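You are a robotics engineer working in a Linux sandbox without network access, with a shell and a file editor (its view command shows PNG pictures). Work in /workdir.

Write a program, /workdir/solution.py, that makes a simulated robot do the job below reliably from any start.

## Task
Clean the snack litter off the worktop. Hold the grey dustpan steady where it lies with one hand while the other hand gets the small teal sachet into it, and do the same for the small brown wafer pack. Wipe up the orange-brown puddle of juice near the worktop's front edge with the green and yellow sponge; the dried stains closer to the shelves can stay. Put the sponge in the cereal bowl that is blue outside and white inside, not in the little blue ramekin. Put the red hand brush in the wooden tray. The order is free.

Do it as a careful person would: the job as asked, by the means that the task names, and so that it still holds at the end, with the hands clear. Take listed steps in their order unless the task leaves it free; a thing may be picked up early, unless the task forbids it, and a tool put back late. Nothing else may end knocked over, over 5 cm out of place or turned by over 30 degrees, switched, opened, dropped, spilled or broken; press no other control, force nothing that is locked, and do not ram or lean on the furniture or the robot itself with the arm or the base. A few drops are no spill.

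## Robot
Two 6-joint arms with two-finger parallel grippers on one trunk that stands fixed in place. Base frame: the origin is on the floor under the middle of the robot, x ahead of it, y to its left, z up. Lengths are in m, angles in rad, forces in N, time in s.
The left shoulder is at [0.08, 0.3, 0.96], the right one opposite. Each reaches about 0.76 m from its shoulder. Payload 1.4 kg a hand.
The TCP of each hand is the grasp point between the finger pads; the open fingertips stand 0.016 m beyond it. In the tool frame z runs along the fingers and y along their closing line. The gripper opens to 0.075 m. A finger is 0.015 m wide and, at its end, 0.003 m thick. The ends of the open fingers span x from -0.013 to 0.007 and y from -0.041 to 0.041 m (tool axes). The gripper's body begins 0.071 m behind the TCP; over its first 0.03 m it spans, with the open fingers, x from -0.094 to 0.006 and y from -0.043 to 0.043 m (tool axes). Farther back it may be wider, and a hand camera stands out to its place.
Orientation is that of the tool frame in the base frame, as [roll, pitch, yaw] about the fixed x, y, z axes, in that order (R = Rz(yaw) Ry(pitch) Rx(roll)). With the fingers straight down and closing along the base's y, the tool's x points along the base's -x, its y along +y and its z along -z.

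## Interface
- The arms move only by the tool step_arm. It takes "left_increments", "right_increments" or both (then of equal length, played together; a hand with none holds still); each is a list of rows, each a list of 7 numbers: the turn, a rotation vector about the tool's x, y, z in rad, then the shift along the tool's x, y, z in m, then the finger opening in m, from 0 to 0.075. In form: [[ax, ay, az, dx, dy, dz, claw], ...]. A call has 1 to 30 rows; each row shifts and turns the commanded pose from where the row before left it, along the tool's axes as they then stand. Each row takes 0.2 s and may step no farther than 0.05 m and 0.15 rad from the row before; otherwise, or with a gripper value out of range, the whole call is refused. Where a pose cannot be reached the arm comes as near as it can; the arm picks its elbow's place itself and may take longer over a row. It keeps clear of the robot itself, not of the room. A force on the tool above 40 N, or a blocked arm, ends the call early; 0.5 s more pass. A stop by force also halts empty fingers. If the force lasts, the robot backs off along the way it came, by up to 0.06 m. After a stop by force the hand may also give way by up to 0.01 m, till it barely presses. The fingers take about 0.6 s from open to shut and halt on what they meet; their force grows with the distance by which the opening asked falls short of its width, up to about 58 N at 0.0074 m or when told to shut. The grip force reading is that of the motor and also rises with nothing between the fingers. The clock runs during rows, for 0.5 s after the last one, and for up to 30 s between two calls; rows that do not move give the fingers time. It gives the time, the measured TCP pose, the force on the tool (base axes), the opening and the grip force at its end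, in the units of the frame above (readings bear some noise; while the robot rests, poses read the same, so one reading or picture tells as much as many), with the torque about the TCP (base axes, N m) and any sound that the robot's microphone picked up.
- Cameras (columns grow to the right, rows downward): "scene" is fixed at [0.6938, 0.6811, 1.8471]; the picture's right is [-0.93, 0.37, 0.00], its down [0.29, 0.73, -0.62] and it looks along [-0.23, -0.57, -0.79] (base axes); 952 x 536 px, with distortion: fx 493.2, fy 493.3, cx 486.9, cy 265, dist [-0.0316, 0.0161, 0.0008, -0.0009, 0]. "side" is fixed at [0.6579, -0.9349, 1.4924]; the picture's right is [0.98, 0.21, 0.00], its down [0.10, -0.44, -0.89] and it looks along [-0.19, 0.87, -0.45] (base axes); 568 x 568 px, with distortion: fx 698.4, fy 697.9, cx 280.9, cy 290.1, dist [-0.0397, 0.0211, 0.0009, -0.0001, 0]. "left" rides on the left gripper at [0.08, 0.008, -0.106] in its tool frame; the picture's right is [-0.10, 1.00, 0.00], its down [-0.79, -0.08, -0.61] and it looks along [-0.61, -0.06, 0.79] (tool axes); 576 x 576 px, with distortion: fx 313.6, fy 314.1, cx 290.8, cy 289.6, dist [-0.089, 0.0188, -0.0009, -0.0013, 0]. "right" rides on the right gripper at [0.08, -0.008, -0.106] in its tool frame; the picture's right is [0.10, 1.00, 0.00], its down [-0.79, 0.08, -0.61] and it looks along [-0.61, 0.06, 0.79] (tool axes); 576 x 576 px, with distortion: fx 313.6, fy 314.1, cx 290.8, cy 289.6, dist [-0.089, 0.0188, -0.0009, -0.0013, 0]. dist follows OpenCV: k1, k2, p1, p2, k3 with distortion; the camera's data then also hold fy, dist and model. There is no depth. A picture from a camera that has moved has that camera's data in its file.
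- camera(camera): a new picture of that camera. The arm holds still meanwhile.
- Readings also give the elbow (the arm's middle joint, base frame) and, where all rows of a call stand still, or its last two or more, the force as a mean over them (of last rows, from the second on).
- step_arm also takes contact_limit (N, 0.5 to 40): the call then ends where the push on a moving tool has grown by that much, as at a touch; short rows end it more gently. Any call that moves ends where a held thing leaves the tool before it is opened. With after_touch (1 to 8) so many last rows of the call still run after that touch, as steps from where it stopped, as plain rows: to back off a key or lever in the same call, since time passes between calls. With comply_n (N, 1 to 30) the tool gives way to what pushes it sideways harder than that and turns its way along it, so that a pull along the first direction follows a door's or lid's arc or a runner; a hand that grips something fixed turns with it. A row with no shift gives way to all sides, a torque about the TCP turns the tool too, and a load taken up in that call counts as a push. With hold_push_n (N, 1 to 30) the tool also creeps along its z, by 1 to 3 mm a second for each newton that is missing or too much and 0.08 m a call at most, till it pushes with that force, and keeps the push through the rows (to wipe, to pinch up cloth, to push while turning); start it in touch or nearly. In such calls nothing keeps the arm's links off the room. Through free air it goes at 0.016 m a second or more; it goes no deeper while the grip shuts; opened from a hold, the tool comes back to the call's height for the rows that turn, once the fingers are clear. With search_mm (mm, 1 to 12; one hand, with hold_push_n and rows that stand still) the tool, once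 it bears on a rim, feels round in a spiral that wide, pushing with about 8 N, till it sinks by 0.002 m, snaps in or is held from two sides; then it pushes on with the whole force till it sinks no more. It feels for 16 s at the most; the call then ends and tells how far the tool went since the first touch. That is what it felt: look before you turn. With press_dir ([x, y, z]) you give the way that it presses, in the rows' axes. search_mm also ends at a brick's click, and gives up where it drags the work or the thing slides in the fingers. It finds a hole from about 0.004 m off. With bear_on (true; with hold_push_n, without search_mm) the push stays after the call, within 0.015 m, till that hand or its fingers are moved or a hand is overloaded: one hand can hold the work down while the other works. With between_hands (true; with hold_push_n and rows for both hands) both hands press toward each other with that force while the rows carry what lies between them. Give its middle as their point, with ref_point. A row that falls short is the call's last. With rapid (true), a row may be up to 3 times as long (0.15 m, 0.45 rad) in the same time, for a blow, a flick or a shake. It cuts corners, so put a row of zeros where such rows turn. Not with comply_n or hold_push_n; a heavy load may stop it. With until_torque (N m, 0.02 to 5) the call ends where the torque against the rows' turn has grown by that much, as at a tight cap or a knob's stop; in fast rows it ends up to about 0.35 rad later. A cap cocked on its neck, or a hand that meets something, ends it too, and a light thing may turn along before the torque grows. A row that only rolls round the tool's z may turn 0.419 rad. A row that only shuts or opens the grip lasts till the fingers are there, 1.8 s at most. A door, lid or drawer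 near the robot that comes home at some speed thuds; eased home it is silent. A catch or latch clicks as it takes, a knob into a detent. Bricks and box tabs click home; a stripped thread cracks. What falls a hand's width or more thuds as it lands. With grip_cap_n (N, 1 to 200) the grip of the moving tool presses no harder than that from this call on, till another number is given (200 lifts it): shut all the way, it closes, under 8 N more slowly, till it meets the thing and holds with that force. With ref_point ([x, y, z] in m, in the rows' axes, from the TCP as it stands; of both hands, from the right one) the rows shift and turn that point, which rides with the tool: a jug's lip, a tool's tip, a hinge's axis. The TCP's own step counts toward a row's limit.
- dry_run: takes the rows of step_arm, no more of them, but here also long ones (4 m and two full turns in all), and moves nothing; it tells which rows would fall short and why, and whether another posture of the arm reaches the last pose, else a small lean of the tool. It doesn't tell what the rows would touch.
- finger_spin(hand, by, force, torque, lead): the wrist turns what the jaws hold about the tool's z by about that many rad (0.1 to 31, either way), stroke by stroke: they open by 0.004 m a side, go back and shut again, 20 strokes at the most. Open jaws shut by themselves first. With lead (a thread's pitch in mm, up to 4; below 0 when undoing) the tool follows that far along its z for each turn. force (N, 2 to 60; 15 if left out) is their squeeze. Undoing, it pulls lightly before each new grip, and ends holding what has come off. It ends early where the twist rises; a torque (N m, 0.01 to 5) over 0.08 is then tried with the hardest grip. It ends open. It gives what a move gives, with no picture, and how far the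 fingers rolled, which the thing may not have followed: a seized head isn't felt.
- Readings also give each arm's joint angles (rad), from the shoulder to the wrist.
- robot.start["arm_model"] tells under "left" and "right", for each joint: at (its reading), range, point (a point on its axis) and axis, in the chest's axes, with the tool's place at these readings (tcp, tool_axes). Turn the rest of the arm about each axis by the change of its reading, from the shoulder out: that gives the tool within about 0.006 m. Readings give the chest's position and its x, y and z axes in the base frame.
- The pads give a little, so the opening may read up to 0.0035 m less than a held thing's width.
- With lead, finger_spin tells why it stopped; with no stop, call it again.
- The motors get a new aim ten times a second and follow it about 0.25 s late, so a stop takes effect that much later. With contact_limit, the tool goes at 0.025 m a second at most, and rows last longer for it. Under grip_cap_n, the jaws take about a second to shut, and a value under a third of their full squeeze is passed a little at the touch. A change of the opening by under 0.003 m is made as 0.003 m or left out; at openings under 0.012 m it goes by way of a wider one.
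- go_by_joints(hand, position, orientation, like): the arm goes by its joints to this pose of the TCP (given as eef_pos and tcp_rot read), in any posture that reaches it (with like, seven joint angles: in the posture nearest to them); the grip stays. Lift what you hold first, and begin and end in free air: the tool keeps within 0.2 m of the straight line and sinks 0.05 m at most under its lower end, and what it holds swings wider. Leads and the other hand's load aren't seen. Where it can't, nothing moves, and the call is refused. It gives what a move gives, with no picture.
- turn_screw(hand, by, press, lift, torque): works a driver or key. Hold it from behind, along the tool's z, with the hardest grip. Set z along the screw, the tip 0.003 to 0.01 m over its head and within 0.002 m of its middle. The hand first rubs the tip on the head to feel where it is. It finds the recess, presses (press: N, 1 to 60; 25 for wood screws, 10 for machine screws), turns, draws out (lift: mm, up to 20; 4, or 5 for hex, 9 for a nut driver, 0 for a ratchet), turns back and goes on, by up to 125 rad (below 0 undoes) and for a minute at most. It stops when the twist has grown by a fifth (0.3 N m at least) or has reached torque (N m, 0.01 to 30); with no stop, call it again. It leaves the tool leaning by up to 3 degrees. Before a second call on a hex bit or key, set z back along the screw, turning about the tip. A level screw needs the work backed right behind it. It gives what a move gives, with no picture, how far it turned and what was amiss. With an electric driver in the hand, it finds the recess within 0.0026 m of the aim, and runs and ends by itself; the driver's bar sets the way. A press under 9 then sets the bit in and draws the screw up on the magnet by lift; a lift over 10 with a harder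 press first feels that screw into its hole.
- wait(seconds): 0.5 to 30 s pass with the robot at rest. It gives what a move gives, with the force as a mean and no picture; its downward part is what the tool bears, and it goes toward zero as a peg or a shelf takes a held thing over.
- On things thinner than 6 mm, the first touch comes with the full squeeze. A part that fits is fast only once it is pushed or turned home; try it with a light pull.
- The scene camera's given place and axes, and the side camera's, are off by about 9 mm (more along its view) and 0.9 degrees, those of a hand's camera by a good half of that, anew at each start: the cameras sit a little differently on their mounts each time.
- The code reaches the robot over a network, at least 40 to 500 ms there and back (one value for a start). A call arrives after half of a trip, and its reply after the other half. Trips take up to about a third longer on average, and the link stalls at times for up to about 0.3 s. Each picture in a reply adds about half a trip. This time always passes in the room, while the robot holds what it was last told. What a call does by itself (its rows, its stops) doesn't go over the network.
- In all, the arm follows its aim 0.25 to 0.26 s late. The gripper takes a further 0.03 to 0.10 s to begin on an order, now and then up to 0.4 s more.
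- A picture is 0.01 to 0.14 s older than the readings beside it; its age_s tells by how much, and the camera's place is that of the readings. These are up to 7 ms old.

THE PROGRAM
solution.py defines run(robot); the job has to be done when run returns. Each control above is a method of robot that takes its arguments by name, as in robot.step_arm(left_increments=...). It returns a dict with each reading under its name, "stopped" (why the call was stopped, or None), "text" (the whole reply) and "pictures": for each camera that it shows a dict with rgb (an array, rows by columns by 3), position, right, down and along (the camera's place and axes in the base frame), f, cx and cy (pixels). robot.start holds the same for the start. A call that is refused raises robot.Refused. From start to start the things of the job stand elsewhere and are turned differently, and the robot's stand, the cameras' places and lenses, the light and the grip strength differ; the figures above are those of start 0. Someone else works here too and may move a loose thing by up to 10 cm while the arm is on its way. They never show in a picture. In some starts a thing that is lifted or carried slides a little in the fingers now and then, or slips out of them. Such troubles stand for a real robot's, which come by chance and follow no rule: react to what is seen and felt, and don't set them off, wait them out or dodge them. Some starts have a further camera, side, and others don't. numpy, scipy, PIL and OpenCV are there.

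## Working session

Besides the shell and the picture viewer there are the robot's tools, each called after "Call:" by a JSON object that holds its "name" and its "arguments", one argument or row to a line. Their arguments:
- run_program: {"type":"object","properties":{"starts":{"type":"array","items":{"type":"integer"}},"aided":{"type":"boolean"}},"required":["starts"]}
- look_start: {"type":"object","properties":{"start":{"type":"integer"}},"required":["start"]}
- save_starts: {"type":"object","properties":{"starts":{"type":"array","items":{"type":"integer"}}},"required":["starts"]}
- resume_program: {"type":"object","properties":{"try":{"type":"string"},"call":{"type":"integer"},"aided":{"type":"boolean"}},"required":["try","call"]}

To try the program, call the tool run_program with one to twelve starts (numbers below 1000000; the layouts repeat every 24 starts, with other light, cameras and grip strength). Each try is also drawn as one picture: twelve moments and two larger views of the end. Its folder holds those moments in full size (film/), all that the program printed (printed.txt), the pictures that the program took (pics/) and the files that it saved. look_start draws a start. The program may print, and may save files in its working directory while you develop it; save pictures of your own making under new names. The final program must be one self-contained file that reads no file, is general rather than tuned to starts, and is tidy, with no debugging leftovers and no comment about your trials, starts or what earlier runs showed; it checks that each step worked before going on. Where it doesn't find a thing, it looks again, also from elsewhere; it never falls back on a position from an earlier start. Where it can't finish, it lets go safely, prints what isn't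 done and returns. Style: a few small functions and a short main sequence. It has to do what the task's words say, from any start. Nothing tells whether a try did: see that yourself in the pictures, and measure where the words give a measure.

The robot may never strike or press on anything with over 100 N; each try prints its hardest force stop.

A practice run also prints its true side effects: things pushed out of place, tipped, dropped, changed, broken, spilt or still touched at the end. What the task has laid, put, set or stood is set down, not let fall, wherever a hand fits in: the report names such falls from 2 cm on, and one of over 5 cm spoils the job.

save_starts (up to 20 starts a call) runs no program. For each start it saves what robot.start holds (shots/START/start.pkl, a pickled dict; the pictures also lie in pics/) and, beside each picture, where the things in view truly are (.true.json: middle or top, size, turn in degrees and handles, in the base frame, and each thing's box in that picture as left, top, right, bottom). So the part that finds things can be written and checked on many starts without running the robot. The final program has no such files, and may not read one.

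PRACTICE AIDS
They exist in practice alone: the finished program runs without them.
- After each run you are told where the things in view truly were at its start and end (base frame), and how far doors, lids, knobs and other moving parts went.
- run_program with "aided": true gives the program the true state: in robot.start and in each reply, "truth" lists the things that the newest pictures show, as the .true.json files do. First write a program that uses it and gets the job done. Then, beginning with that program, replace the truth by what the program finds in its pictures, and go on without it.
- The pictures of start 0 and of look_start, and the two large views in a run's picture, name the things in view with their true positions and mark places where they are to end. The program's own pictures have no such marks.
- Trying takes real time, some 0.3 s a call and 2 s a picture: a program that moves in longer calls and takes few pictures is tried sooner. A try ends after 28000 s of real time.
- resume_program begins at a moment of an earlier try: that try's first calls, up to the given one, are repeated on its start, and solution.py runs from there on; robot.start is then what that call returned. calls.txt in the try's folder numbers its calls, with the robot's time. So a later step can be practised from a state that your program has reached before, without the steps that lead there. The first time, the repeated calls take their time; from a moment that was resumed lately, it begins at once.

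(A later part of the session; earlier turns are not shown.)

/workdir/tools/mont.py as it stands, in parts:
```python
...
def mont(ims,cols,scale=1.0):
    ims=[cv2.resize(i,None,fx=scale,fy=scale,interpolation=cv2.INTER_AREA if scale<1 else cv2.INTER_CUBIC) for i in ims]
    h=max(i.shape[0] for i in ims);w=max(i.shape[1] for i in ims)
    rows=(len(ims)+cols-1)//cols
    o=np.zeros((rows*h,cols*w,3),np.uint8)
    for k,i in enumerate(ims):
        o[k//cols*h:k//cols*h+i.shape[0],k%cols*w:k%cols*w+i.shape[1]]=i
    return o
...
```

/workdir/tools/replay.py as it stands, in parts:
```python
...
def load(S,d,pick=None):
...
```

```bash
cd /workdir && cat src/f_plan.py src/g_job.py; cat tools/dev.py tools/watch.py tools/build.py
```

```text
# ---------------------------------------------------------------- choosing poses

def hand_points(opening):
    """Points on the fingers, the gripper's body, the camera and the wrist, in tool axes."""
    fingers = [(x, side * y, 0.016 - 0.076 * share) for share in np.linspace(0, 1, 9) for side in (-1, 1)
               for x in np.linspace(0.007, -0.013 - 0.077 * share, 2 + int(5 * share))
               for y in (opening / 2, opening / 2 + 0.003 + 0.027 * share)]
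    body = itertools.product(np.linspace(-0.094, 0.006, 5), np.linspace(-0.045, 0.045, 5), (-0.071, -0.1))
    camera = itertools.product((0.03, 0.065, 0.096), (-0.024, 0, 0.024), (-0.122, -0.09))
    wrist = itertools.product((-0.11, -0.045, -0.01), (-0.035, 0.035), (-0.15, -0.2, -0.25))
    return np.array([*fingers, *body, *camera, *wrist])


def obstacles(scene, arm):
    """Point clouds of the things, filled in down to the worktop, and of the other hand."""
    clouds = []
    for thing in scene.things.values():
        if not arm.load or thing.shape is not arm.load.shape:
            points = (thing.points[:, None] - np.outer(np.arange(0, 0.1, 0.007), UP)).reshape(-1, 3)
            clouds.append(points[points[:, 2] > TOP])
    return clouds


def lookout(pos, rot):
    """The place short of a pose from which the hand's camera sees it well."""
    return pos - 0.09 * rot[..., 2] + 0.04 * UP


def nearest(cloud, points, reach=0.045):
    """For each set of points, how near it comes to a cloud."""
    return cKDTree(cloud).query(points, distance_upper_bound=reach)[0].min(1)


def arm_gap(scene, arm, q):
    """How far the arm stays from the other one, for rows of joint angles."""
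    def parts(arm, q):
        pos, rot, *_ = arm.chain(q + arm.errors[:6])
        return (pos[:, None] + hand_points(OPEN)[::3] @ rot.transpose(0, 2, 1), 0.012), (arm.links(q), 0.045)

    other = scene.arms[arm is scene.left]
    return np.min([nearest(theirs[0], ours, 0.14) - a - b
                   for (ours, a), (theirs, b) in itertools.product(parts(arm, q), parts(other, other.joints))], 0)


def awkwardness(scene, arm, pos, rot, opening, load=None):
    """A cost for each tool pose that grows near obstacles and the joints' limits; infinite where it is impossible."""
    q, miss = arm.solve(pos, rot)
    cost, fine = np.full(len(pos), np.inf), np.flatnonzero(miss < 0.001)
    if not fine.size:
        return cost
    pos, rot, q = pos[fine], rot[fine], q[fine]
    raised, short = arm.solve(pos + 0.07 * UP, rot)
    points = pos[:, None] + hand_points(opening) @ rot.transpose(0, 2, 1)
    gaps = [2 * (points[..., 2].min(1) - TOP), np.minimum(arm_gap(scene, arm, q), arm_gap(scene, arm, raised))]
    if load:
        points = np.hstack([points, (pos + 0.025 * UP)[:, None] + load.points[::2] @ rot.transpose(0, 2, 1)])
    gaps = np.array(gaps + [nearest(cloud, points) for cloud in obstacles(scene, arm)])
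    cost[fine] = np.where(gaps.min(0) > 0.002, 10 * np.exp(-gaps / 0.007).sum(0), np.inf)
    cost[fine] += 2 * np.exp(-np.minimum(q - arm.low, arm.high - q) / 0.12).sum(1)
    cost[fine] += 100 * (short + arm.solve(lookout(pos, rot), rot)[1])
    return cost


def grasps(scene, arm, thing):
    """The best way to pinch a thing at each pitch of the hand: (cost, place, axes, opening)."""
    side, skew, lean, pitch = np.transpose(list(itertools.product(
        (-np.pi / 2, np.pi / 2), (-0.5, -0.25, 0, 0.25, 0.5), (-0.35, -0.17, 0, 0.17, 0.35),
        np.radians([0, 10, 20, 30, 40, 50, 55, 60, 65, 70, 75]))))
    best = {}
    for point, axis, opening, cost in thing.shape.grips:
        line, pos = thing.rot[:, axis], thing.world(point)
        if abs(line[2]) > 0.5:
            continue
        pos[2] = max(pos[2], scene.floor(pos) + 0.021)
        rot = Rot.from_euler("ZX", np.c_[np.arctan2(line[1], line[0]) + side + skew, lean]).as_matrix() @ facing(0, pitch)
        costs = cost + (skew * np.ptp(thing.points @ np.cross(line, UP)) / 0.015) ** 2 + (lean / 0.17) ** 2
        costs += 3 * (pitch - thing.shape.pitch) ** 2 + awkwardness(scene, arm, np.tile(pos, (len(rot), 1)), rot, opening)
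        for i in np.flatnonzero(np.isfinite(costs)):
            if costs[i] < best.get(pitch[i], [np.inf])[0]:
                best[pitch[i]] = costs[i], pos, rot[i], opening
    return list(best.values())


def in_hand(thing, pos, rot):
    """The thing in the tool's axes."""
    return Thing(thing.shape, (thing.pos - pos) @ rot, rot.T @ thing.rot)


def placings(load, level, spots, floor, tips=(0,)):
    """Tool poses that rest a held thing on spots, turned from its level axes by any yaw and tipped a little."""
    yaw, tip, spot = np.transpose(list(itertools.product(np.radians(np.arange(-180, 180, 15)), tips, range(len(spots)))))
    rot = turn(np.outer(yaw, UP)) @ level @ load.rot.T @ turn(np.outer(tip, [0, 1, 0]))
    pos = np.array(spots)[spot.astype(int)] - rot @ load.pos
    pos[:, 2] = floor - (rot[:, 2] @ load.points.T).min(1)
    return pos, rot, 0.3 * np.abs(yaw) + 100 * np.abs(tip) * load.shape.size.max()


def best_placing(scene, arm, load, level, opening, target):
    """The best way to set a held thing down in a target, which is filled from its far side: (cost, place, axes)."""
    spots = [target.world(spot) for spot in target.shape.spots]
    pos, rot, costs = placings(load, level, spots, TOP + target.shape.hollow[4], (-0.35, -0.17, 0, 0.17, 0.35))
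    costs += awkwardness(scene, arm, pos, rot, opening, load) + 50 * np.sign(arm.points[0, 1]) * (pos[:, 1] - target.pos[1])
    return costs.min(), pos[costs.argmin()], rot[costs.argmin()]


def best_grasp(scene, arm, thing, target):
    """The best way to pinch a thing so that it can then be set down in the target: (place, axes, opening)."""
    found = grasps(scene, arm, thing)
    costs = [cost + (best_placing(scene, arm, in_hand(thing, pos, rot), thing.rot, opening, target)[0] if target else 0)
             for cost, pos, rot, opening in found]
    if not np.isfinite(costs).any():
        raise Failure(f"there is no room to grip the {thing.shape.name}")
    return found[np.argmin(costs)][1:]


# ---------------------------------------------------------------- handling

def safe_height(scene, arm, pos, rot):
    """The tool's height at which the hand and its load pass over everything on the way to a pose."""
    here, held = arm.pose()
    points = np.vstack([hand_points(OPEN), *([arm.load.points] if arm.load else [])])
    hang = -min((points @ held[2]).min(), (points @ rot[2]).min())
    way, cloud = cKDTree(np.linspace(here[:2], pos[:2], 20)), np.vstack(obstacles(scene, arm))
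    return cloud[way.query(cloud[:, :2])[0] < 0.17, 2].max(initial=TOP + 0.02) + hang + 0.025


def go_over(scene, arm, pos, rot):
    height = safe_height(scene, arm, pos, rot)
    arm.travel(np.r_[pos[:2], max(pos[2], height)], rot, height)


def inspect(scene, arm, pos, rot):
    """Views of a pose's place: from aside, if the hand is empty, and from the way in."""
    aside = turn(np.outer([-0.85, -0.6, 0.6, 0.85], UP)) @ rot
    costs = awkwardness(scene, arm, lookout(pos, aside), aside, OPEN) + [0, 1, 1, 0]
    views = []
    for axes in [rot] if arm.load else [aside[costs.argmin()], rot]:
        go_over(scene, arm, lookout(pos, axes), axes)
        views.append(scene.look(arm))
    return views


def approach(scene, arm, shape, plan):
    """Looks closely at a thing until it is where expected, and returns the plan made for it."""
    for _ in range(3):
        expected = scene[shape].pos
        scene.update(shape, inspect(scene, arm, *plan()[:2]))
        if np.linalg.norm(scene[shape].pos - expected) < 0.015 + 0.05 * shape.size.max():
            return plan()
    raise Failure(f"the {shape.name} does not stay in its place")


def pinch(scene, arm, shape, target=None):
    """Closes the hand on a thing where it lies."""
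    pos, rot, arm.claw = approach(scene, arm, shape, lambda: best_grasp(scene, arm, scene[shape], target))
    go_over(scene, arm, pos, rot)
    arm.descend(pos, rot)
    arm.settle(pos, rot)
    arm.width = arm.claw
    arm.grip(0.0, shape.squeeze)
    if arm.opening < 0.001 and shape is not PAN:
        raise Failure(f"the fingers closed beside the {shape.name}")


def pick_up(scene, arm, shape, target):
    pinch(scene, arm, shape, target)
    arm.load = in_hand(scene[shape], *arm.pose())
    arm.shift(0.04 * UP, pace=0.015)


def let_go(arm):
    arm.load = None
    arm.grip(arm.width)
    arm.shift(0.05 * UP, pace=0.015)


def put_in(scene, arm, target):
    """Sets the held thing down in a target."""
    shape = arm.load.shape

    def plan():
        cost, pos, rot = best_placing(scene, arm, arm.load, scene[shape].rot, arm.width, scene[target])
        if not np.isfinite(cost):
            raise Failure(f"there is no room for the {shape.name} in the {target.name}")
        return pos, rot

    pos, rot = plan() if target is PAN else approach(scene, arm, target, plan)
    go_over(scene, arm, pos, rot)
    arm.descend(pos - 0.002 * UP, rot)
    arm.settle(pos - 0.002 * UP, rot, rounds=1)
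    scene.things[shape] = Thing(shape, pos + rot @ arm.load.pos, rot @ arm.load.rot)
    let_go(arm)
    scene.update(shape, inspect(scene, arm, pos, rot))
    if not scene[target].holds(scene[shape].pos):
        raise Failure(f"the {shape.name} did not stay in the {target.name}")


def wipe(scene, arm):
    """Wipes the puddle with the held sponge."""
    wet = np.vstack(scene.juice)
    pos, rot, costs = placings(arm.load, scene[SPONGE].rot, [wet.mean(0)], TOP)
    costs += awkwardness(scene, arm, pos, rot, arm.opening, arm.load)
    pos, rot = pos[costs.argmin()], rot[costs.argmin()]
    for depth in (0.004, 0.008, 0.012):
        go_over(scene, arm, pos, rot)
        arm.descend(pos, rot)
        arm.settle(pos, rot, rounds=1)
        arm.shift(-depth * UP, pace=0.008)
        at, held = arm.pose(arm.aim)
        arm.move(*[(at + [x, y, 0], held) for x, y in ((0.03, 0), (-0.03, 0), (0, 0))], pace=0.02)
        go_over(scene, arm, lookout(pos, rot), rot)
        left = find_juice([scene.look(arm)], around(pos, 0.07, 0.002))
        print("left", [len(p) for p in left])


# ---------------------------------------------------------------- the job

def run(robot):
    scene = Scene(robot)
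    scene.survey()
    pick_up(scene, scene.right, BRUSH, scene[TRAY])
    put_in(scene, scene.right, TRAY)
    pinch(scene, scene.right, PAN)
    for shape in sorted((SACHET, WAFER), key=lambda shape: scene[shape].pos[0]):
        pick_up(scene, scene.left, shape, scene[PAN])
        put_in(scene, scene.left, PAN)
    let_go(scene.right)
    scene.right.park()
    pick_up(scene, scene.left, SPONGE, scene[BOWL])
    wipe(scene, scene.left)
    put_in(scene, scene.left, BOWL)
    scene.left.park()


# ---- development shim
import pickle as _pk, traceback as _tb, time as _time
_run, _log, _trace, _n = run, [], [], [0]
def _t(*a): _trace.append(" ".join(str(x) for x in a))
def _mm(x): return np.round(1000 * np.asarray(x)).astype(int).tolist()
class _Spy:
    def __init__(s, r): s.r, s.start, s.Refused = r, r.start, r.Refused
    def __getattr__(s, name):
        def call(**k):
            out = getattr(s.r, name)(**k)
            _log.append((name, k, out))
            if out.get("stopped"): _t("  STOP", len(_log), out["stopped"])
            return out
        return call
def _desc(rot):
    z = rot[:, 2]; return f"p{np.degrees(np.arccos(-z[2])):.0f} h{np.degrees(np.arctan2(z[1], z[0])):.0f} l{np.degrees(np.arcsin(rot[2, 1])):.0f}"
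def _wrap(owner, name, after):
    f = getattr(owner, name) if isinstance(owner, type) else owner[name]
    def g(*a, **k):
        try: out = f(*a, **k)
        except Failure as e:
            if not getattr(e, "seen", 0): _t("  FAIL", len(_log), name, e); e.seen = 1
            raise
        after(out, *a, **k); return out
    setattr(owner, name, g) if isinstance(owner, type) else owner.__setitem__(name, g)
def _draw(v, things, name):
    im = v.rgb[..., ::-1].copy(); im[v.hidden, 0] = np.minimum(im[v.hidden, 0].astype(int) + 25, 255)
    for t, c in things:
        for _, rings in t.shape.parts:
            cv2.polylines(im, [cv2.convexHull(np.int32(16 * v.project(t.world(np.vstack(rings)))))], True, c, 1, cv2.LINE_AA, 4)
    cv2.imwrite(f"o{len(_log):03d}_{name}.jpg", im[:400])
_update = Scene.update
def _upd(s, shape, views):
    old = s[shape]
    try: _update(s, shape, views)
    except Failure as e:
        for i, v in enumerate(views): _draw(v, [(old, (0, 0, 255))], f"{i}{shape.name[-5:]}")
        _t("  LOST", len(_log), shape.name, f"{old.quality(views):.2f}"); e.seen = 1; raise
    new = s[shape]; d = new.pos - old.pos; r = new.rot @ old.rot.T
    for i, v in enumerate(views): _draw(v, [(old, (0, 255, 255)), (new, (0, 255, 0))], f"{i}{shape.name[-5:]}")
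    _t(len(_log), "see", shape.name, "MOVED" * int(np.linalg.norm(d) > 0.02), _mm(new.pos), "d", _mm(d)[:2], f"y{np.degrees(np.arctan2(r[1, 0], r[0, 0])):.0f} q{old.quality(views):.2f}/{new.quality(views):.2f}", "LY" * int(new.rot[2, 2] < .5))
Scene.update = _upd
_wrap(Scene, "interpret", lambda o, s, v: _t(len(_log), "survey", *[f"{k.name[-5:]}{_mm(t.pos)[:2]}{'LY' * int(t.rot[2, 2] < .5)}" for k, t in s.things.items()], [len(p) for p in s.juice]))
_wrap(Arm, "settle", lambda o, a, pos, rot, **k: _t(len(_log), "settle", a.side[0], _desc(rot), "err", _mm(a.pose()[0] - pos), "aim", _mm(a.pose(a.aim)[0] - pos), "F", np.round(a.reply[a.side + "_ft_force"]).tolist()))
_wrap(Arm, "grip", lambda o, a, *r, **k: _t(len(_log), "grip", a.side[0], r, _mm(a.opening), a.reply[a.side + "_finger_force"]))
def run(robot):
    try: _run(_Spy(robot))
    except Failure as e: print('Failure', e)
    except Exception: print(_tb.format_exc()[-500:])
    _pk.dump((robot.start, _log), open("log.pkl", "wb"))
    open("trace.txt", "w").write("\n".join(_trace) + "\n")
    print(*[l[:90] for l in _trace if (l.startswith("  ") and l[2] != " ") or "MOVED" in l][:8], sep="\n")


# ---- aided watch: truth and a picture after each stage
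_names = ("mint sachet", "wafer pack", "sponge")
def _watch(tag):
    def after(o, a, *r, **k):
        if a.side != "left": return
        rep = a.robot.camera(camera="left"); cv2.imwrite(f"w{len(_log):03d}_{tag}.jpg", rep["pictures"]["left"]["rgb"][:480, :, ::-1])
        T = {t["name"]: t for c in ("scene",) for t in a.robot.camera(camera=c).get("truth", [])}
        T.update({t["name"]: t for t in rep.get("truth", [])})
        p = a.pose()[0]
        for n in _names:
            if n in T and np.linalg.norm(T[n]["centre"] - p) < 0.11:
                _t("   w", len(_log), tag, n[:5], "rel", _mm(T[n]["centre"] - p), "foot", T[n].get("foot_top_z"), "tilt", T[n].get("tilt"), "yaw", T[n].get("yaw"), "size", T[n].get("size"))
    return after
for _m in ("grip", "shift"): _wrap(Arm, _m, _watch(_m))
import glob,sys
src=''.join(open(f).read() for f in sorted(glob.glob('/workdir/src/*.py'))).rstrip()+'\n'
open('/workdir/main.py','w').write(src)
if len(sys.argv)>1:
    open('/workdir/solution.py','w').write(src+''.join(open(f).read() for f in sys.argv[1:] if f!='final'))
```

```bash
cd /workdir; cat runs/012_start0/printed.txt; cat tools/mont.py; R=runs/012_start0; python3 tools/mont.py view/a.png 4 0.65 $R/w075* $R/w079* $R/w082* $R/w090* $R/w094* $R/w097* $R/w113* $R/w117* $R/w120* $R/w128* $R/w132* $R/w135*
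```

```text
left []
left []
left []

import sys,cv2,numpy as np
def mont(ims,cols,scale=1.0):
    ims=[cv2.resize(i,None,fx=scale,fy=scale,interpolation=cv2.INTER_AREA if scale<1 else cv2.INTER_CUBIC) for i in ims]
    h=max(i.shape[0] for i in ims);w=max(i.shape[1] for i in ims)
    rows=(len(ims)+cols-1)//cols
    o=np.zeros((rows*h,cols*w,3),np.uint8)
    for k,i in enumerate(ims):
        o[k//cols*h:k//cols*h+i.shape[0],k%cols*w:k%cols*w+i.shape[1]]=i
    return o
if __name__=='__main__':
    out,cols,scale=sys.argv[1],int(sys.argv[2]),float(sys.argv[3])
    ims=[]
    for f in sys.argv[4:]:
        i=cv2.imread(f)
        if i is None: continue
        cv2.putText(i,f[-34:],(4,16),0,0.5,(0,255,255),1); ims.append(i)
    cv2.imwrite(out,mont(ims,cols,scale))
```

View /workdir/view/a.png

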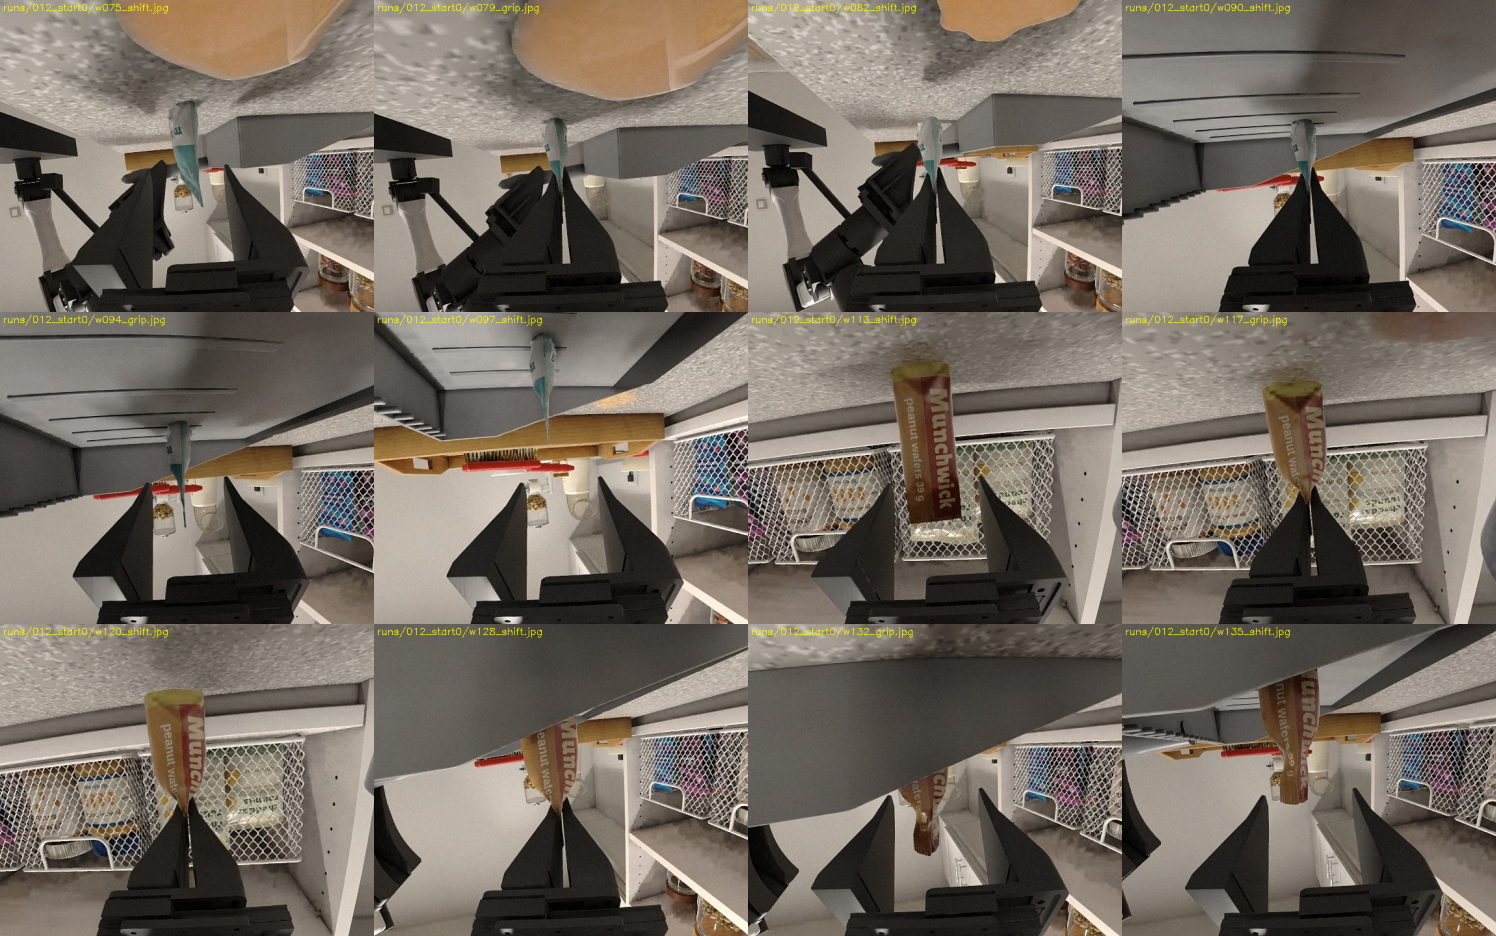

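View /workdir/runs/012_start0/film.png

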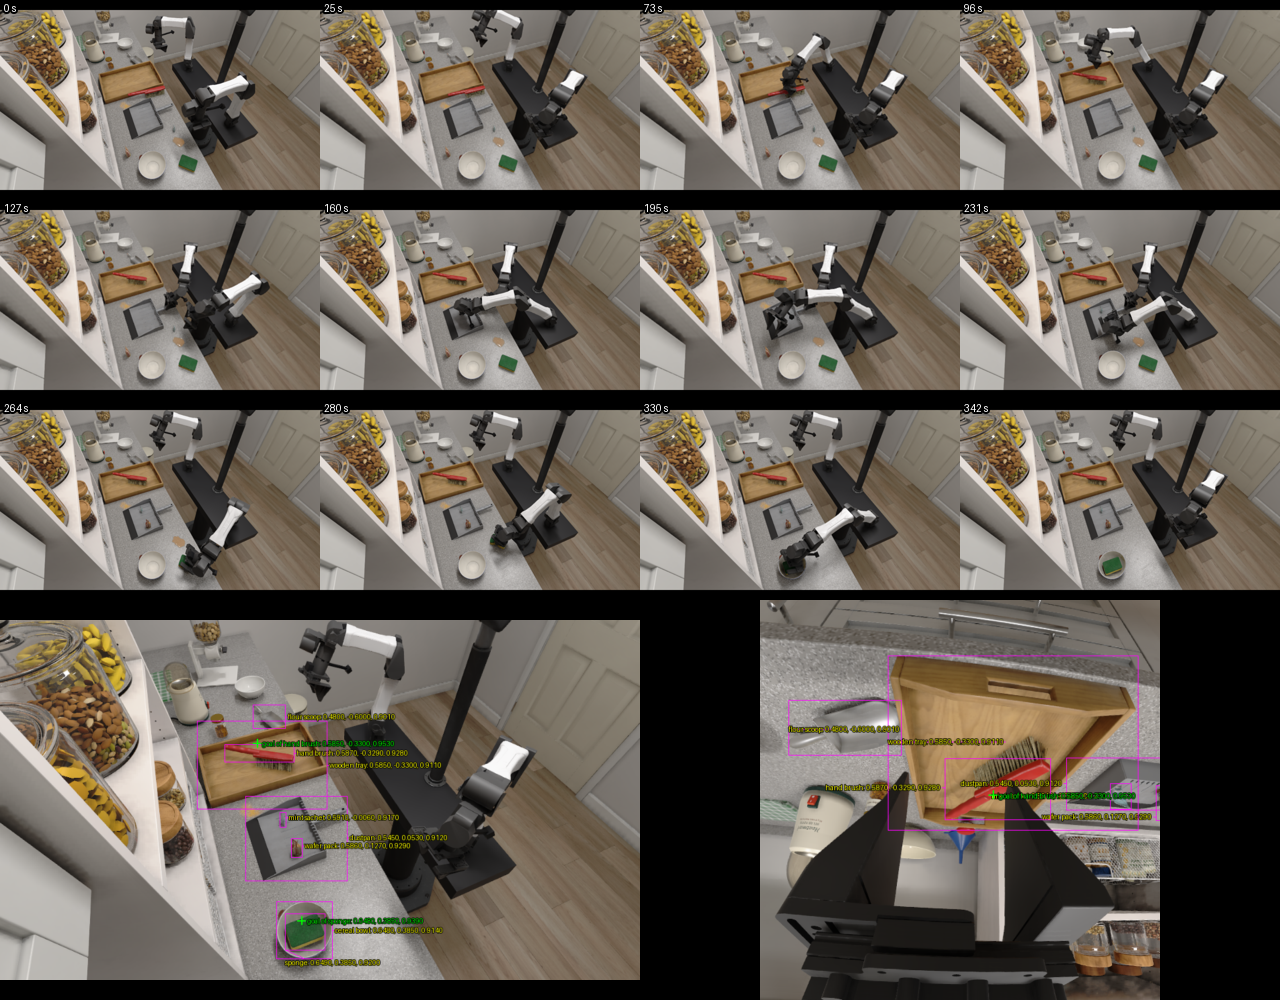

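```bash
cd /workdir && cat runs/011_start0/trace.txt | sed -n 9,40p; ls runs/012_start0/pics | tail -32 | tr '\n' ' '; python3 - <<'E'
import pickle,cv2,numpy as np,sys
sys.path.insert(0,'tools')
from mont import mont
st,log=pickle.load(open('runs/012_start0/log.pkl','rb'))
idx=[i for i,(n,k,r) in enumerate(log) if n=='camera' and k['camera']=='left' and 158<=i<=203]
print(idx)
ims=[log[i][2]['pictures']['left']['rgb'][:380,:,::-1].copy() for i in idx]
for i,im in zip(idx,ims): cv2.putText(im,str(i),(4,16),0,0.5,(0,255,255),1)
cv2.imwrite('view/a.png',mont(ims,4,0.65))
E
```

```text
50 grip r (0.062,) 62 0.1
55 see hand brush  [586, -340, 931] d [0, 1] y-0 q0.60/0.60 
59 see dustpan  [552, 53, 912] d [5, 7] y1 q0.18/0.22 
64 settle r p55 h1 l0 err [0, 1, -1] aim [2, -1, -4] F [-1.0, -1.0, 0.0]
66 settle r p55 h1 l0 err [1, 0, 0] aim [2, -3, -7] F [2.0, 5.0, 2.0]
67 grip r (0.0, 15) 22 12.1
71 see teal sachet  [440, 211, 913] d [-3, 1] y8 q0.44/0.55 
74 settle l p55 h-76 l0 err [0, 0, 0] aim [-1, -2, -3] F [2.0, 2.0, 2.0]
75 settle l p55 h-76 l0 err [0, 0, 1] aim [-1, -2, -3] F [-1.0, -0.0, 2.0]
76 grip l (0.0, 4) 2 5.9
82 settle l p55 h-77 l-0 err [2, 1, 0] aim [1, 0, 7] F [4.0, -2.0, 1.0]
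83 settle l p55 h-77 l-0 err [1, 0, 0] aim [1, 0, 7] F [15.0, -4.0, 2.0]
84 grip l (0.055,) 55 0.1
91 see teal sachet MOVED [561, -19, 892] d [-32, -12] y-97 q-0.37/0.42 LY
95 see wafer pack  [766, 250, 927] d [1, -2] y3 q0.40/0.43 
100 settle l p70 h2 l0 err [0, 0, 5] aim [1, -2, -6] F [3.0, 1.0, 3.0]
104 settle l p70 h2 l0 err [0, 0, -2] aim [1, 0, -5] F [-0.0, -0.0, 1.0]
105 grip l (0.0, 4) 2 8.0
110 settle l p69 h-73 l-0 err [-1, 0, 1] aim [2, -1, -2] F [-3.0, 1.0, 1.0]
112 settle l p69 h-73 l-0 err [1, 0, 1] aim [0, 0, -7] F [5.0, -1.0, 2.0]
113 grip l (0.065,) 65 0.1
  LOST 120 wafer pack -0.27
209_scene.json 209_scene.png 212_left.json 212_left.png 217_left.json 217_left.png 218_scene.json 218_scene.png 221_left.json 221_left.png 222_scene.json 222_scene.png 225_left.json 225_left.png 227_left.json 227_left.png 232_left.json 232_left.png 233_scene.json 233_scene.png 236_left.json 236_left.png 237_scene.json 237_scene.png 239_left.json 239_left.png 240_scene.json 240_scene.png 242_left.json 242_left.png 244_left.json 244_left.png [163, 167, 171, 178, 182, 186, 191, 195, 199, 201]
```

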